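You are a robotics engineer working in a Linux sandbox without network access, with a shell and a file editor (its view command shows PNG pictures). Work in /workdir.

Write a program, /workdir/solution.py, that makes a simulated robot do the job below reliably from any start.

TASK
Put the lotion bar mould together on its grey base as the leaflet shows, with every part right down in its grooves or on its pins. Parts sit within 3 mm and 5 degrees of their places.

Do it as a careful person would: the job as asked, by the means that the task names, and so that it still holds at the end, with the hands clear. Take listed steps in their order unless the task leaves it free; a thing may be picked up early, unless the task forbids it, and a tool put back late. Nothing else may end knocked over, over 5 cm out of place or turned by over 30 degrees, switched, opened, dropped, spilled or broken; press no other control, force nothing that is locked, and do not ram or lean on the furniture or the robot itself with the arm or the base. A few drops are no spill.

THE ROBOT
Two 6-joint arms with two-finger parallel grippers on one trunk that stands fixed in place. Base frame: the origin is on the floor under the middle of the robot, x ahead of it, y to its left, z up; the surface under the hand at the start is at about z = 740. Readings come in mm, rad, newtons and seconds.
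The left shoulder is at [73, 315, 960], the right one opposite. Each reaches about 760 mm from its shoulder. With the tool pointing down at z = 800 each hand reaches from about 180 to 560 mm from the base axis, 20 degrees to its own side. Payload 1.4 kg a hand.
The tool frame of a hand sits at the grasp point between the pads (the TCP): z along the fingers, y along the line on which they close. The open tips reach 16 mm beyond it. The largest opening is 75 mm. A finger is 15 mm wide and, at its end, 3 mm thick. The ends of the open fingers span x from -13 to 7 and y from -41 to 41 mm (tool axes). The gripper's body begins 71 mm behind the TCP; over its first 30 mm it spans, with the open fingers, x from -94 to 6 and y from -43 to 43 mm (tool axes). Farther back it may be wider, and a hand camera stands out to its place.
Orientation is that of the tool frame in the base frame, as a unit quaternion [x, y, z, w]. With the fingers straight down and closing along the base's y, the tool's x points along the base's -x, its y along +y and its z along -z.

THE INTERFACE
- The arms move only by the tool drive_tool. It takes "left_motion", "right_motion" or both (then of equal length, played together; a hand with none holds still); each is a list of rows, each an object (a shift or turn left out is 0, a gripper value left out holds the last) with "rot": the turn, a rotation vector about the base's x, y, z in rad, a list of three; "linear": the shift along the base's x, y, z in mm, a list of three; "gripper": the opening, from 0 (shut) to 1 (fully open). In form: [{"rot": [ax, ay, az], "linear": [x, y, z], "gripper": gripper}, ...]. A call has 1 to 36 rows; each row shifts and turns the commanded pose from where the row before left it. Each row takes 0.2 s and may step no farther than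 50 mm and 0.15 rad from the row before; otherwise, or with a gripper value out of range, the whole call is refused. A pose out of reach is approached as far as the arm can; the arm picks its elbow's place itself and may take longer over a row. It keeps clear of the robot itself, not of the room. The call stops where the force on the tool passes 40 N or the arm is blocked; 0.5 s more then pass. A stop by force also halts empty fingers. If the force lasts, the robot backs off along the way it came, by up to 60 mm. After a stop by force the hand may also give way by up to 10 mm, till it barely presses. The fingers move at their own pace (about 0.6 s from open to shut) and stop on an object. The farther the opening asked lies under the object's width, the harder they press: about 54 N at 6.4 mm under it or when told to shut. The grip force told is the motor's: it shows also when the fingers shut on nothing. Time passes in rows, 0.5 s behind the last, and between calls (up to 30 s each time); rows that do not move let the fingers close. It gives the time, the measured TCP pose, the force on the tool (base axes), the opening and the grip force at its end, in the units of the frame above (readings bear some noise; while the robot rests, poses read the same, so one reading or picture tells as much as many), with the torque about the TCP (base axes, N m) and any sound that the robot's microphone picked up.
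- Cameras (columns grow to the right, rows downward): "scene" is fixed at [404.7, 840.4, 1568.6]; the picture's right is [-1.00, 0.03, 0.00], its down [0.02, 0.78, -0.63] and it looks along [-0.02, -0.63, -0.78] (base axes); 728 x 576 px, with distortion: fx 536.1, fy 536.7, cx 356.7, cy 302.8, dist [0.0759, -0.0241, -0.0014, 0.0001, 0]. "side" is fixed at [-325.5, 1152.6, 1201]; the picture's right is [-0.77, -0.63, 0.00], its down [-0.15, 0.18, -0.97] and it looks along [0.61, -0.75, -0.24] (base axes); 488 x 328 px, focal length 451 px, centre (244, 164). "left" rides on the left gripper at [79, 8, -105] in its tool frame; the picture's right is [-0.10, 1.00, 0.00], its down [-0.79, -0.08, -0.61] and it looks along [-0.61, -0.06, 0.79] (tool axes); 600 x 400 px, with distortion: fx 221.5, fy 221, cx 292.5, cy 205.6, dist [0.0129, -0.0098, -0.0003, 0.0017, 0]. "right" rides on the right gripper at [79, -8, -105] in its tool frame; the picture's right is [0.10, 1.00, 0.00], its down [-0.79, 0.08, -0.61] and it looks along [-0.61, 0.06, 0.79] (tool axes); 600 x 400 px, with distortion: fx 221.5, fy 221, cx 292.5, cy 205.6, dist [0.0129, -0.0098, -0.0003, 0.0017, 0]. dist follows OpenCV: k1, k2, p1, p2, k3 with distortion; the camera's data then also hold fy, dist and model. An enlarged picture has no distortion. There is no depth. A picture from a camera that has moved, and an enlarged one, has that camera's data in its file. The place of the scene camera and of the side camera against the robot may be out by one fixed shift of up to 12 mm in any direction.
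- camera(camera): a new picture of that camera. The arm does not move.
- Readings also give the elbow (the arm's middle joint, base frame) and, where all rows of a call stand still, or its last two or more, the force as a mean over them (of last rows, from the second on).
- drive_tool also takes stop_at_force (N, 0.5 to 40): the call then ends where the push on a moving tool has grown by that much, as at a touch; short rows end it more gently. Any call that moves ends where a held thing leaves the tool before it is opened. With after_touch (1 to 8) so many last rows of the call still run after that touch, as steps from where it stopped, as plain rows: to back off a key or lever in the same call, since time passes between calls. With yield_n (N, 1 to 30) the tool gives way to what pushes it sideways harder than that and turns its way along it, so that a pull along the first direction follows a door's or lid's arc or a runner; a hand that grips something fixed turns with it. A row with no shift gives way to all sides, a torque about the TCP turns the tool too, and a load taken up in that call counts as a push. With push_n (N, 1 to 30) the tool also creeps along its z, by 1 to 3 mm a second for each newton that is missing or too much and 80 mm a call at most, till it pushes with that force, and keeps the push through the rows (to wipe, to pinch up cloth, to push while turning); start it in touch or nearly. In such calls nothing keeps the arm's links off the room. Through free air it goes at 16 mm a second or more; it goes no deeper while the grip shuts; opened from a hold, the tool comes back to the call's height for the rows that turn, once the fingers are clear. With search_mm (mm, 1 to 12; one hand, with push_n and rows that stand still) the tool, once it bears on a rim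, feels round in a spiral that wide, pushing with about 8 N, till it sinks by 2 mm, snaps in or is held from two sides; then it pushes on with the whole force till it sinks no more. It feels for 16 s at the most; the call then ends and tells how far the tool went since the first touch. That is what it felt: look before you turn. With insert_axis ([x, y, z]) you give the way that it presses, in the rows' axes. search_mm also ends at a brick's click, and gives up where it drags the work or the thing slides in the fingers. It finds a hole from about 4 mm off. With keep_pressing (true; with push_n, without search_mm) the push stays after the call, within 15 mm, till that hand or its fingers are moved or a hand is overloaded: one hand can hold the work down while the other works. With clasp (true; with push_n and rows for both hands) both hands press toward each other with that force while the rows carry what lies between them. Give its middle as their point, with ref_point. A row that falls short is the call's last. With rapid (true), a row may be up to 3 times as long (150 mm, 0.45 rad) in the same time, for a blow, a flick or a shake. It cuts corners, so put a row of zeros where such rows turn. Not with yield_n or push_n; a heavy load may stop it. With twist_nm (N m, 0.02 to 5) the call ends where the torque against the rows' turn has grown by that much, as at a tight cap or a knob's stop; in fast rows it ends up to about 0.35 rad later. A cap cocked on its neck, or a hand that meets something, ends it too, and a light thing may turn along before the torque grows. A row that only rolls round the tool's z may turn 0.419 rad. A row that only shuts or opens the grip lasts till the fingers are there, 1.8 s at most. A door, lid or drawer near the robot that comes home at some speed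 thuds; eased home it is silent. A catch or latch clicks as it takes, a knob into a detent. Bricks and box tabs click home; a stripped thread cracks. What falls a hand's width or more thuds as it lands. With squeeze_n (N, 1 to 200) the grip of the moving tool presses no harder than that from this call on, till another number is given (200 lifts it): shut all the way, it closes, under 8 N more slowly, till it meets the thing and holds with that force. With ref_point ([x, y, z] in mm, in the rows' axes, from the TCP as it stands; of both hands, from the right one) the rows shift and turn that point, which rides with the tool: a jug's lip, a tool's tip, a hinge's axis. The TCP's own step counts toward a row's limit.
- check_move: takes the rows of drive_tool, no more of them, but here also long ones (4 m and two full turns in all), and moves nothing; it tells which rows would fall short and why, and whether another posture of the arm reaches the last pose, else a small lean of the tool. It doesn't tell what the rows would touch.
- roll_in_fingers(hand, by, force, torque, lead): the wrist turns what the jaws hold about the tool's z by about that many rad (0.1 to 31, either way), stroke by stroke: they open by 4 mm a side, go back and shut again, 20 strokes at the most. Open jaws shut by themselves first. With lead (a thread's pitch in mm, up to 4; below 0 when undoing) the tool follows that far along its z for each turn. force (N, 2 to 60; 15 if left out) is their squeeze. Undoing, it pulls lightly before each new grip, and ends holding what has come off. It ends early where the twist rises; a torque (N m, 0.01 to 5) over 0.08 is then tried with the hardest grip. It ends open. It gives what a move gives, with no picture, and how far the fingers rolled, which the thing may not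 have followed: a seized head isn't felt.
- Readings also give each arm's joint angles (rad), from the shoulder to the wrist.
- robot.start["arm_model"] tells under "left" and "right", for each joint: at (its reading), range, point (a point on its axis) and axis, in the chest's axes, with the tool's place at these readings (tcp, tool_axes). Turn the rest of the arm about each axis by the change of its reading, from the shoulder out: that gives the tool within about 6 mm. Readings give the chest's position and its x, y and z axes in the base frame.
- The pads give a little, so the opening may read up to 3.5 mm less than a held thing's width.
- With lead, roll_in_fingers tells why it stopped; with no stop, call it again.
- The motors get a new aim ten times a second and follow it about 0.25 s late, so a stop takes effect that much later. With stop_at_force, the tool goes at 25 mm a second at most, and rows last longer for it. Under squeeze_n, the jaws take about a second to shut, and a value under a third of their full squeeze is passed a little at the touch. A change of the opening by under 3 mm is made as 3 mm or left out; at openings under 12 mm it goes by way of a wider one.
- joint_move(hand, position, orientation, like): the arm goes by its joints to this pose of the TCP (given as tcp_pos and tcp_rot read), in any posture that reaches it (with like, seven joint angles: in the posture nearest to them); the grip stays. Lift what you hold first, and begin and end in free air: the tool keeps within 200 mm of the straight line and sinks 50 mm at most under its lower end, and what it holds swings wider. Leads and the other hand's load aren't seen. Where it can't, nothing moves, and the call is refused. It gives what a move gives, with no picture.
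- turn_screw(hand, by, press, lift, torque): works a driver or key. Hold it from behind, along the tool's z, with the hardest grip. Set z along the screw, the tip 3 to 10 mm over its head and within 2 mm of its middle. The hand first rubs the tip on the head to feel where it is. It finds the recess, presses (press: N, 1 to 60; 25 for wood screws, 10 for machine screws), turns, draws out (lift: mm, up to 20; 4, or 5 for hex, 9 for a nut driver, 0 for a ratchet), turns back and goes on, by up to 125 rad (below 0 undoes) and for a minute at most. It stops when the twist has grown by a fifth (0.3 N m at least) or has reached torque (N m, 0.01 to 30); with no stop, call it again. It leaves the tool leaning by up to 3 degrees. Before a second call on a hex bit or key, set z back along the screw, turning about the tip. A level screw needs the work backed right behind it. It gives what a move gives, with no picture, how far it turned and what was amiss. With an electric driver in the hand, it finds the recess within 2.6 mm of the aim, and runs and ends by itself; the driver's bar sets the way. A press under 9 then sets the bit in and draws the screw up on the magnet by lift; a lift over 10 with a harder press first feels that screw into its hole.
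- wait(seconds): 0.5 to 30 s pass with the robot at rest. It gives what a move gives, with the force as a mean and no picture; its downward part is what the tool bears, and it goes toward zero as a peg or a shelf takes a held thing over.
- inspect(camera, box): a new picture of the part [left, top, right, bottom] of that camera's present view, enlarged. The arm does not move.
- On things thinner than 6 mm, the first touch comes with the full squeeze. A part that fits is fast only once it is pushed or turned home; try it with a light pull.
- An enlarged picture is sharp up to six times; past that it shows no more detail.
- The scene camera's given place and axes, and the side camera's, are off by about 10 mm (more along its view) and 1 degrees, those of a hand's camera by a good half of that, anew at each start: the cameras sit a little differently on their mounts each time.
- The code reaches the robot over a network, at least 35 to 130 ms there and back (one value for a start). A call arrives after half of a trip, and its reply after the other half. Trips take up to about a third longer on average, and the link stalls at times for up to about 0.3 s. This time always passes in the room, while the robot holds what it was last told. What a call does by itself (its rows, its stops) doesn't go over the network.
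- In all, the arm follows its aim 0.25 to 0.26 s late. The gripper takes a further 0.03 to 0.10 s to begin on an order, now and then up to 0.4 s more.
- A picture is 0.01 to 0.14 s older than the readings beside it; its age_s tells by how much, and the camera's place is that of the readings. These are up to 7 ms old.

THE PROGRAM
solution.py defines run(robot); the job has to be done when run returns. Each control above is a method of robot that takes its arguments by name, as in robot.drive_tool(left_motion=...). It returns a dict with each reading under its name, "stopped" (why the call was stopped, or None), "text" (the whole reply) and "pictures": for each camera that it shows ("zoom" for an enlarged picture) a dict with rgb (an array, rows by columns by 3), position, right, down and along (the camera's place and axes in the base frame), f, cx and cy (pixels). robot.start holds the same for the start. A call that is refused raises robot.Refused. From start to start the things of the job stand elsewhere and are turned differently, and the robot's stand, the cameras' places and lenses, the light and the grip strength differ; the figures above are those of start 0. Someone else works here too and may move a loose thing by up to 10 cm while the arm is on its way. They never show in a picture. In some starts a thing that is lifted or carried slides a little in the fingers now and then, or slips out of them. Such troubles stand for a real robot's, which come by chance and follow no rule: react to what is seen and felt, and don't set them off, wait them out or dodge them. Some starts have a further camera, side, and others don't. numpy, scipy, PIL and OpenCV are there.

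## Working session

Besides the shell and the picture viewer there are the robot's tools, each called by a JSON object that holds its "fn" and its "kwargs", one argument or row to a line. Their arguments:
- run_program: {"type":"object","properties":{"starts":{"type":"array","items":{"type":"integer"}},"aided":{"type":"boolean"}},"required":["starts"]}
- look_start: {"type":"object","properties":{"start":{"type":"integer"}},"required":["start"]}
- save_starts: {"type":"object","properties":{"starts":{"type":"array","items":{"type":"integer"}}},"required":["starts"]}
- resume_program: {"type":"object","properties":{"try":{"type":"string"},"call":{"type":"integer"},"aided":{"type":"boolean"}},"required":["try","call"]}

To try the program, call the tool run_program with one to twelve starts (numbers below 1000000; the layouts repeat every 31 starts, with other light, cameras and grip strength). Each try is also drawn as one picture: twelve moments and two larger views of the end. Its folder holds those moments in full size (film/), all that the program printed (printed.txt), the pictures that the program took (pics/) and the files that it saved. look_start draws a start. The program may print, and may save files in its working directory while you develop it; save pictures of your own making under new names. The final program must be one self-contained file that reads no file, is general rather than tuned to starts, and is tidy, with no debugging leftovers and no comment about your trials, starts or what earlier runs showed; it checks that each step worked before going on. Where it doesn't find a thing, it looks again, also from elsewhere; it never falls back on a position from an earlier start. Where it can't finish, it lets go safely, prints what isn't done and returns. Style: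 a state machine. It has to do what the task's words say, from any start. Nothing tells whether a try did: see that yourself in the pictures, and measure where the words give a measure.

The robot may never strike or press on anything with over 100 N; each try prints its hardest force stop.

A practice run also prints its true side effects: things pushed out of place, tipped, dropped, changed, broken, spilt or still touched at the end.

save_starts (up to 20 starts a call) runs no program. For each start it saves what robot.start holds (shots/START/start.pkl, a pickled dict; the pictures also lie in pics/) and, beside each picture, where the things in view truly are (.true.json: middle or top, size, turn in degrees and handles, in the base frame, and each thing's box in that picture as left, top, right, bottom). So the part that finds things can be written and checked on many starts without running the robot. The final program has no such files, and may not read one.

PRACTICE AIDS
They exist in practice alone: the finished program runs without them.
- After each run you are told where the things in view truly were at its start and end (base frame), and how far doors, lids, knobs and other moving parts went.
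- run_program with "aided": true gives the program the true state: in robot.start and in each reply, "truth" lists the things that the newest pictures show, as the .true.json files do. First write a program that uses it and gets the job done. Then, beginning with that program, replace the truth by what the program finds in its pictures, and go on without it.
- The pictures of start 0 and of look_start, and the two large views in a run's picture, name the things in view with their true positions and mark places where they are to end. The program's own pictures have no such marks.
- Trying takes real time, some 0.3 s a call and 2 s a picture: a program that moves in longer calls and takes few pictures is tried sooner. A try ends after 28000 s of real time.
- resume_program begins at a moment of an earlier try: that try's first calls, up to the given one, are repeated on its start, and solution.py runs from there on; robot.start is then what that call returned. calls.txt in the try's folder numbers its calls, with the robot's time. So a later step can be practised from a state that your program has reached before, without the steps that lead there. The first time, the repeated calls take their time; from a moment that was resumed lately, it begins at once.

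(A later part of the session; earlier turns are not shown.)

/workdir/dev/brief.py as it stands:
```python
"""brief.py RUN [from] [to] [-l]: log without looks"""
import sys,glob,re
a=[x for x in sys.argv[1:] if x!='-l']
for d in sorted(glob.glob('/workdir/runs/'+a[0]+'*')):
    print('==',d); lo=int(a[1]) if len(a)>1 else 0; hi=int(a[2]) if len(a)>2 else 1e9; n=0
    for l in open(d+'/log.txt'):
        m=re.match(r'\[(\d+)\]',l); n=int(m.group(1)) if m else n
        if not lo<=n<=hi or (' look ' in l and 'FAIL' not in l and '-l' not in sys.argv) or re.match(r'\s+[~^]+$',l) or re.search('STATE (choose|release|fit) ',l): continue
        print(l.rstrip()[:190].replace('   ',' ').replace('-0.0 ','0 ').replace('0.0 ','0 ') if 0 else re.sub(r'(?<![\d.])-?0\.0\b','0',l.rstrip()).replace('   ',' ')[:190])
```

```bash
cd /workdir; python3 dev/brief.py 021_start9 700 760 -l | cut -c1-230; python3 dev/brief.py 021_start2 700 735 -l | cut -c1-230 | head -30
```

```text
== /workdir/runs/021_start9
[700] look r  bd0.85/70 ct0.76/58 wl0.56/33 wl0.99/148 wl0.77/99 tr0.89/218 pr0.60/229 tr0.42/126 pr0.62/125 lr0.98/133 lr0.86/232 tip [-87.7 -15.5  66.5] w16.8
[703] look r  bd0.85/81 ct0.79/63 wl0.52/30 wl0.99/145 wl0.91/108 tr0.89/216 pr0.51/229 tr0.50/126 pr0.65/121 lr0.98/147 lr0.89/337 tip [-87.5 -15.1  66.1] w25.8
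[706] look r  bd0.85/92 ct0.79/39 wl0.55/34 wl0.99/116 wl0.74/120 tr0.90/217 pr0.69/231 tr0.40/152 pr0.61/127 lr0.99/147 lr0.81/334 tip [-88.  -15.4  83. ] w25.8
[706] STATE push_back t=703 real=1061
[708] look l  be0.75/91 bd0.74/140 wl0.78/10 wl0.66/28 wl0.81/91 tr0.38/12 pr0.46/13 lr0.93/81 lr0.89/40 tip [-121.4 83.7  115.1] w0 (-120.2 -1.4 0.3 | 0 -0.1 0.1) [2.1, -0.7, 0.9]
[709] look r  be0.48/103 bd0.65/94 wl0.59/10 wl0.81/101 wl0.77/11 wl0.69/32 tr0.36/13 pr0.62/13 tr0.49/12 lr0.89/75 lr0.92/38 tip [-118.2  -83.5  114.7] w0 (-120.1 -1.4 0.3 | 0 -0.1 0.1) [1.
[711] look l  be0.56/114 bd0.38/34 ct0.91/16 ct0.57/41 wl1.00/18 wl0.85/11 wl0.82/127 tr0.55/10 lr0.77/42 lr0.83/35 tip [-119.5 86.1 18.3] w0 (-120.1 -1.2 0.2 | 0 -0.1 0.1) [-0.3, 0.6, 2.3]
[712] look r  be0.49/115 bd0.40/42 ct1.00/21 ct0.69/65 wl0.94/20 wl0.91/132 wl0.97/10 tr0.59/11 lr0.77/33 lr0.89/38 tip [-117. -85.  19.1] w0 (-120.1 -1.1 0.2 | 0 -0.1 0.1) [-1.6, -1.0, 0.8]
[714] look l  be0.65/116 bd0.52/33 ct0.95/19 ct0.56/51 wl0.99/18 wl0.87/11 wl0.83/126 lr0.67/32 lr0.94/22 tip [-117.3 84.7  8.5] w0 (-120.1 -1.0 0.2 | 0 -0.1 0.1) [-3.0, 1.2, 4.3]
[715] look r  be0.46/117 bd0.55/56 ct1.00/18 ct0.73/83 wl0.99/18 wl0.91/133 wl0.77/19 tr0.63/10 lr0.90/24 lr0.83/19 tip [-118.1  -87.3  6.5] w0 (-120.1 -0.9 0.2 | 0 -0.1 0.1) [-0.5, -0.9, 0.
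[717] look l  be0.71/105 bd0.41/37 ct0.96/24 ct0.74/23 wl0.99/19 wl0.95/138 lr0.85/39 lr0.85/21 tip [-105.9 87.1  6.5] w0 (-120.1 -0.9 0.2 | 0 -0.1 0.1) [-1.6, 0.6, -3.0]
[718] look r  be0.46/113 bd0.60/53 ct0.97/41 ct0.58/58 wl0.99/19 wl0.91/139 lr0.83/28 lr0.90/20 tip [-104.9  -84.7  8.6] w0 (-120.0 -0.8 0.2 | 0 -0.1 0.1) [-0.2, 1.1, 0]
[720] locate left False be0.89/107 bd0.38/37 ct0.90/37 ct0.81/20 wl0.99/18 wl0.73/130 pr0.60/11 lr0.92/30 lr0.99/15
[720] look l FAIL be0.89/107 bd0.38/37 ct0.90/37 ct0.81/20 wl0.99/18 wl0.73/130 pr0.60/11 lr0.92/30 lr0.99/15 tip [-106.4 89.9  0. ] w0 (-97.1 -1.3 0.5 | 0 -0.1 0.1) [-4.5, 0.5, 0.5]
[720] PRINT Trouble in state push_back: the pictures do not match the kit
[720] STATE recover t=718 real=1080
[720] STATE survey t=718 real=1080
[723] look s  be0.62/72 bd0.92/604 wl0.97/22 wl1.00/45 wl0.96/205 tr0.73/56 pr0.61/119 tr0.55/66 pr0.61/155 lr0.95/146 lr0.97/98
[725] look s  be0.61/45 bd0.91/573 wl1.00/45 wl0.95/88 pr0.71/18 pr0.61/18 lr0.93/55 lr0.92/26
[727] look s  be0.54/148 bd0.83/1042 ct0.91/14 ct0.99/10 wl0.99/190 wl0.96/42 tr0.96/18 pr0.87/48 tr0.90/12 pr0.61/18 lr0.96/42 lr0.93/31
[729] look s  be0.64/235 bd0.91/682 ct0.93/17 ct1.00/72 wl0.97/22 wl0.99/223 wl0.98/182 tr0.84/64 pr0.85/145 tr0.90/68 pr0.53/137 lr0.97/154 lr0.97/137
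[729] STATE push_back t=726 real=1094
[731] look l  be0.41/90 bd0.70/81 wl0.70/10 wl0.69/28 wl0.83/89 pr0.53/13 lr0.89/79 lr0.86/38 tip [-121.  89. 114.4] w0 (-99.9 -0.7 0.5 | 0 0.1 0.3) [-0.3, 1.3, 1.3]
[732] look r  be0.44/104 bd0.78/68 wl0.50/10 wl0.84/98 wl0.77/11 wl0.69/31 tr0.33/14 pr0.60/13 tr0.46/10 lr0.89/86 lr0.95/38 tip [-118.4  -86. 113.8] w0 (-99.9 -0.7 0.5 | 0 0.1 0.3) [1.4, -0
[734] look l  be0.52/114 bd0.38/37 ct0.60/46 wl1.00/20 wl0.86/11 wl0.82/123 tr0.55/10 lr0.84/41 lr0.82/34 tip [-119.7 86.5 17.7] w0 (-99.9 -0.6 0.5 | 0 0 0.3) [-0.5, -0.8, 2.2]
[735] look r  be0.47/115 bd0.52/46 ct0.99/20 ct0.71/64 wl1.00/21 wl0.91/132 wl0.89/19 tr0.52/10 tr0.57/11 lr0.85/36 lr0.90/41 tip [-117.3  -84.4 19.8] w0 (-99.9 -0.6 0.5 | 0 0 0.3) [-0.4, 0.
[737] look l  be0.69/116 bd0.38/34 ct0.93/16 ct0.61/56 wl0.99/19 wl0.90/12 wl0.95/125 lr0.77/32 lr0.94/20 tip [-118.9 85.9  6.3] w0 (-99.9 -0.6 0.5 | 0 0 0.3) [-0.2, 1.4, 2.6]
[738] look r  be0.47/118 bd0.55/56 ct0.95/23 ct0.71/85 wl0.99/18 wl0.60/134 wl0.74/19 tr0.63/10 lr0.90/27 lr0.85/22 tip [-118.1  -85.1  7.9] w0 (-99.9 -0.6 0.4 | 0.1 0 0.3) [-0.2, -0.2, 2.6]
[740] look l  be0.67/109 bd0.41/37 ct0.91/26 ct0.70/28 wl1.00/20 wl0.95/142 lr0.77/39 lr0.81/22 tip [-106.4 84.6  6.8] w0 (-99.8 -0.6 0.4 | 0.1 0 0.3) [-2.5, 0.8, -1.3]
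[741] look r  be0.50/111 bd0.54/74 ct0.97/41 ct0.57/56 wl0.99/19 wl0.84/140 lr0.83/28 lr0.89/18 tip [-105.7  -87.2  7.8] w0 (-99.8 -0.5 0.4 | 0.1 0 0.3) [-1.4, -1.0, 0.3]
[743] locate left False be0.31/113 bd0.01/42 ct0.08/15 ct0.04/58 wl0.48/20 wl0.46/15 wl0.20/127 lr0.60/27 lr0.14/18
[743] look l FAIL be0.31/113 bd0.01/42 ct0.08/15 ct0.04/58 wl0.48/20 wl0.46/15 wl0.20/127 lr0.60/27 lr0.14/18 tip [-107.  87.3 -0.1] w0 (-75.3 -0.5 0.8 | 0.1 0 0.3) [-3.3, 1.1, 2.3]
[743] PRINT Trouble in state push_back: the pictures do not match the kit
[743] STATE recover t=744 real=1114
[743] STATE survey t=744 real=1114
[746] look s  be0.69/114 bd0.92/596 wl0.98/25 wl1.00/43 wl0.94/185 tr0.73/63 pr0.45/127 tr0.61/74 pr0.55/157 lr0.94/157 lr0.78/155
[748] look s  be0.76/70 bd0.91/569 wl1.00/43 wl0.90/96 pr0.70/17 pr0.61/18 lr0.90/59 lr0.63/51
[750] look s  be0.66/201 bd0.83/1039 ct0.90/14 ct0.98/29 wl0.99/183 wl0.71/38 tr0.97/17 pr0.92/42 tr0.87/11 pr0.61/18 lr0.96/37 lr0.72/84
[752] look s  be0.74/301 bd0.90/674 ct0.87/18 ct0.98/35 wl0.92/23 wl0.99/215 wl0.92/173 tr0.90/69 pr0.71/143 tr0.95/69 pr0.61/137 lr0.96/160 lr0.84/202
[752] STATE push_back t=753 real=1130
[754] look l  be0.42/92 bd0.84/65 wl0.68/10 wl0.66/29 wl0.76/89 pr0.39/13 lr0.89/82 lr0.86/38 tip [-121.4 87.1  113.3] w0 (-79.0 -0.8 0.7 | 0 0 0.4) [0, 0.3, 0.3]
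[755] look r  be0.30/103 bd0.84/64 wl0.30/10 wl0.81/99 wl0.77/11 wl0.81/31 tr0.48/14 pr0.74/12 tr0.39/10 lr0.89/87 lr0.92/39 tip [-117.9  -86.1  112.8] w0 (-79.0 -0.8 0.7 | 0 0 0.4) [0.7, -1
[757] look l  be0.52/113 bd0.32/38 ct0.56/47 wl0.95/21 wl0.87/10 wl0.82/125 tr0.55/10 lr0.80/46 lr0.89/36 tip [-119.1 85.1 19.1] w0 (-79.0 -0.7 0.7 | 0 0 0.4) [0.4, 0.1, 4.1]
[758] look r  be0.48/113 bd0.63/65 ct0.97/17 ct0.68/63 wl1.00/20 wl0.83/132 wl0.77/16 tr0.72/10 tr0.57/11 lr0.84/35 lr0.92/39 tip [-117. -84.7 20.6] w0 (-79.0 -0.7 0.7 | 0 0 0.4) [-0.3, -1.0
[760] look l  be0.51/116 bd0.39/38 ct0.91/14 ct0.59/54 wl0.99/19 wl0.80/11 wl0.95/124 pr0.80/10 lr0.87/35 lr0.94/20 tip [-118.  86.4  6.9] w0 (-79.0 -0.7 0.7 | 0 0 0.4) [0.1, 0, 3.7]
== /workdir/runs/021_start2
[700] look r  bd0.81/74 ct0.81/62 wl0.99/10 wl0.98/197 wl0.62/37 wl0.75/114 tr0.87/219 pr0.62/233 tr0.34/125 pr0.44/130 lr0.99/143 lr0.78/178 tip [-87.1 -14.3  67.4] w16.8
[703] look r  bd0.88/76 ct0.84/60 wl0.98/174 wl0.61/34 wl0.74/109 tr0.85/219 pr0.65/230 tr0.22/126 pr0.44/123 lr0.99/145 lr0.93/233 tip [-86.3 -13.6  67.3] w25.8
[706] look r  bd0.85/86 ct0.82/39 wl0.99/133 wl0.56/32 wl0.64/116 tr0.90/216 pr0.72/232 tr0.42/146 pr0.36/129 lr0.99/146 lr0.88/261 tip [-86.3 -14. 83.6] w25.8
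[706] STATE push_back t=642 real=963
[708] look l  be0.90/102 bd0.81/82 wl0.77/12 wl0.81/32 wl0.93/18 wl0.97/92 tr0.42/10 tr0.76/10 pr0.68/13 lr0.91/60 lr0.93/41 tip [-119.7 84.3  112. ] w0 (-120.0 -2.8 0.2 | 0 -0.1 0.4) [-4.7,
[709] look r  be0.47/94 bd0.67/127 wl0.85/91 wl0.50/10 wl0.66/32 tr0.38/10 pr0.56/14 tr0.35/10 lr0.89/84 lr0.90/39 tip [-118.2  -83.8  113.2] w0 (-120.0 -2.9 0.2 | 0 -0.1 0.4) [1.1, 1.1, 0.4
[711] look l  be0.90/109 bd0.71/35 ct0.89/10 ct0.63/52 wl1.00/20 wl0.82/127 lr0.86/43 lr0.94/36 tip [-118.  85.8 20.9] w0 (-120.0 -2.9 0.2 | 0 -0.1 0.4) [-0.5, -0.9, 1.9]
[712] look r  be0.44/110 bd0.32/56 ct0.64/57 wl0.92/15 wl0.82/122 wl0.93/22 tr0.55/10 tr0.41/11 lr0.72/48 lr0.86/35 tip [-117. -83.8 20.2] w0 (-119.9 -2.7 0.2 | 0 -0.1 0.4) [-0.5, 0.7, 1.3]
[714] look l  be0.85/110 bd0.85/33 ct0.93/20 ct0.63/67 wl0.99/17 wl1.00/16 wl0.95/125 lr0.82/30 lr0.85/21 tip [-116.6 86.6  7.3] w0 (-119.9 -2.7 0.2 | 0 -0.1 0.4) [-0.6, -0.3, 1.9]
[715] look r  be0.49/115 bd0.42/62 ct0.94/12 ct0.69/71 wl0.90/13 wl0.83/120 wl0.99/18 lr0.89/26 lr0.81/21 tip [-117.8  -84.9  7.3] w0 (-119.8 -2.6 0.2 | 0 -0.1 0.5) [-0.9, 0.7, 1.0]
[717] look l  be0.89/109 bd0.75/36 ct0.89/22 ct0.57/43 wl1.00/19 wl0.95/141 pr0.77/12 lr0.86/40 lr0.94/17 tip [-105.9 85.7  7.4] w0 (-119.8 -2.6 0.2 | 0 -0.1 0.5) [-1.9, 0.9, 0.9]
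[718] look r  be0.44/106 bd0.52/77 ct0.93/19 ct0.60/40 wl0.95/124 wl0.99/19 lr0.84/31 lr0.86/23 tip [-105.2  -86.   6.6] w0 (-119.7 -2.5 0.2 | 0 -0.1 0.5) [-2.7, -0.4, -4.0]
[720] look l  be0.87/109 bd0.47/34 ct0.97/35 ct0.77/27 wl0.99/17 wl0.95/151 pr0.86/10 lr0.93/28 lr0.99/11 tip [-103.9 88.1  0.1] w0 (-98.6 -1.9 0.6 | 0 -0.1 0.8) [-4.7, 0.3, 1.9]
[721] look r  be0.48/107 bd0.23/102 ct0.96/33 ct0.69/32 wl0.95/144 wl0.99/18 lr0.89/24 lr0.99/10 tip [-103.7  -87.6 -0. ] w0 (-98.6 -2.4 0.5 | 0.1 -0.2 0.7) [-6.9, -1.7, 2.6]
[723] locate left True be0.77/106 bd0.46/39 ct0.96/36 ct0.65/37 wl0.99/17 wl0.95/145 lr0.87/28 lr0.92/13
[723] look l  be0.77/106 bd0.46/39 ct0.96/36 ct0.65/37 wl0.99/17 wl0.95/145 lr0.87/28 lr0.92/13 tip [-103.7 88.6 -0.5] w0 (-75.0 -1.6 0.9 | 0 0 -0.2) [-3.5, 0.8, 0.5]
[724] look r  be0.54/109 bd0.67/108 ct0.97/33 ct0.80/24 wl0.95/146 wl0.99/18 lr0.87/28 lr0.99/10 tip [-103.5  -88.6 -0.8] w0 (-75.2 -1.8 0.8 | 0.1 0 -0.2) [-3.6, -0.1, 0]
[726] look l  be0.74/112 bd0.49/37 ct0.97/31 ct0.85/26 wl0.99/19 wl0.96/155 lr0.86/28 tip [-104.1 89.7 -2.6] w0 (-58.6 -2.8 1.0 | 0.1 -0.2 -0.1) [-5.5, 1.5, 1.4]
[727] look r  be0.54/111 bd0.31/110 ct0.91/33 ct0.74/27 wl0.95/148 wl0.99/19 lr0.91/28 tip [-103.4  -88.6 -0.9] w0 (-58.5 -2.3 0.8 | 0.1 -0.2 -0.1) [-11.7, -1.9, 5.6]
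[729] locate left False be0.70/104 bd0.00/18 ct0.90/41 ct0.85/23 wl0.85/17 wl0.39/132 lr0.88/31
[729] look l FAIL be0.70/104 bd0.00/18 ct0.90/41 ct0.85/23 wl0.85/17 wl0.39/132 lr0.88/31 tip [-103.7 91.6 -1.3] w0 (-34.5 -1.6 1.2 | 0.1 -0.2 -0.1) [-3.9, 0.5, -2.0]
[729] PRINT Trouble in state push_back: the pictures do not match the kit
[729] STATE recover t=663 real=1011
[729] STATE survey t=663 real=1011
[732] locate scene False be0.73/171 bd0.39/594 ct0.59/15 ct0.76/13 wl0.74/36 wl0.58/10 wl0.58/166 tr0.34/34 pr0.83/25 tr0.25/30 pr0.84/105 lr0.33/45 lr0.21/69
[732] look s FAIL be0.73/171 bd0.39/594 ct0.59/15 ct0.76/13 wl0.74/36 wl0.58/10 wl0.58/166 tr0.34/34 pr0.83/25 tr0.25/30 pr0.84/105 lr0.33/45 lr0.21/69
[732] PRINT Trouble in state survey: the pictures do not match the kit
[732] STATE recover t=671 real=1026
[732] STATE survey t=671 real=1026
```

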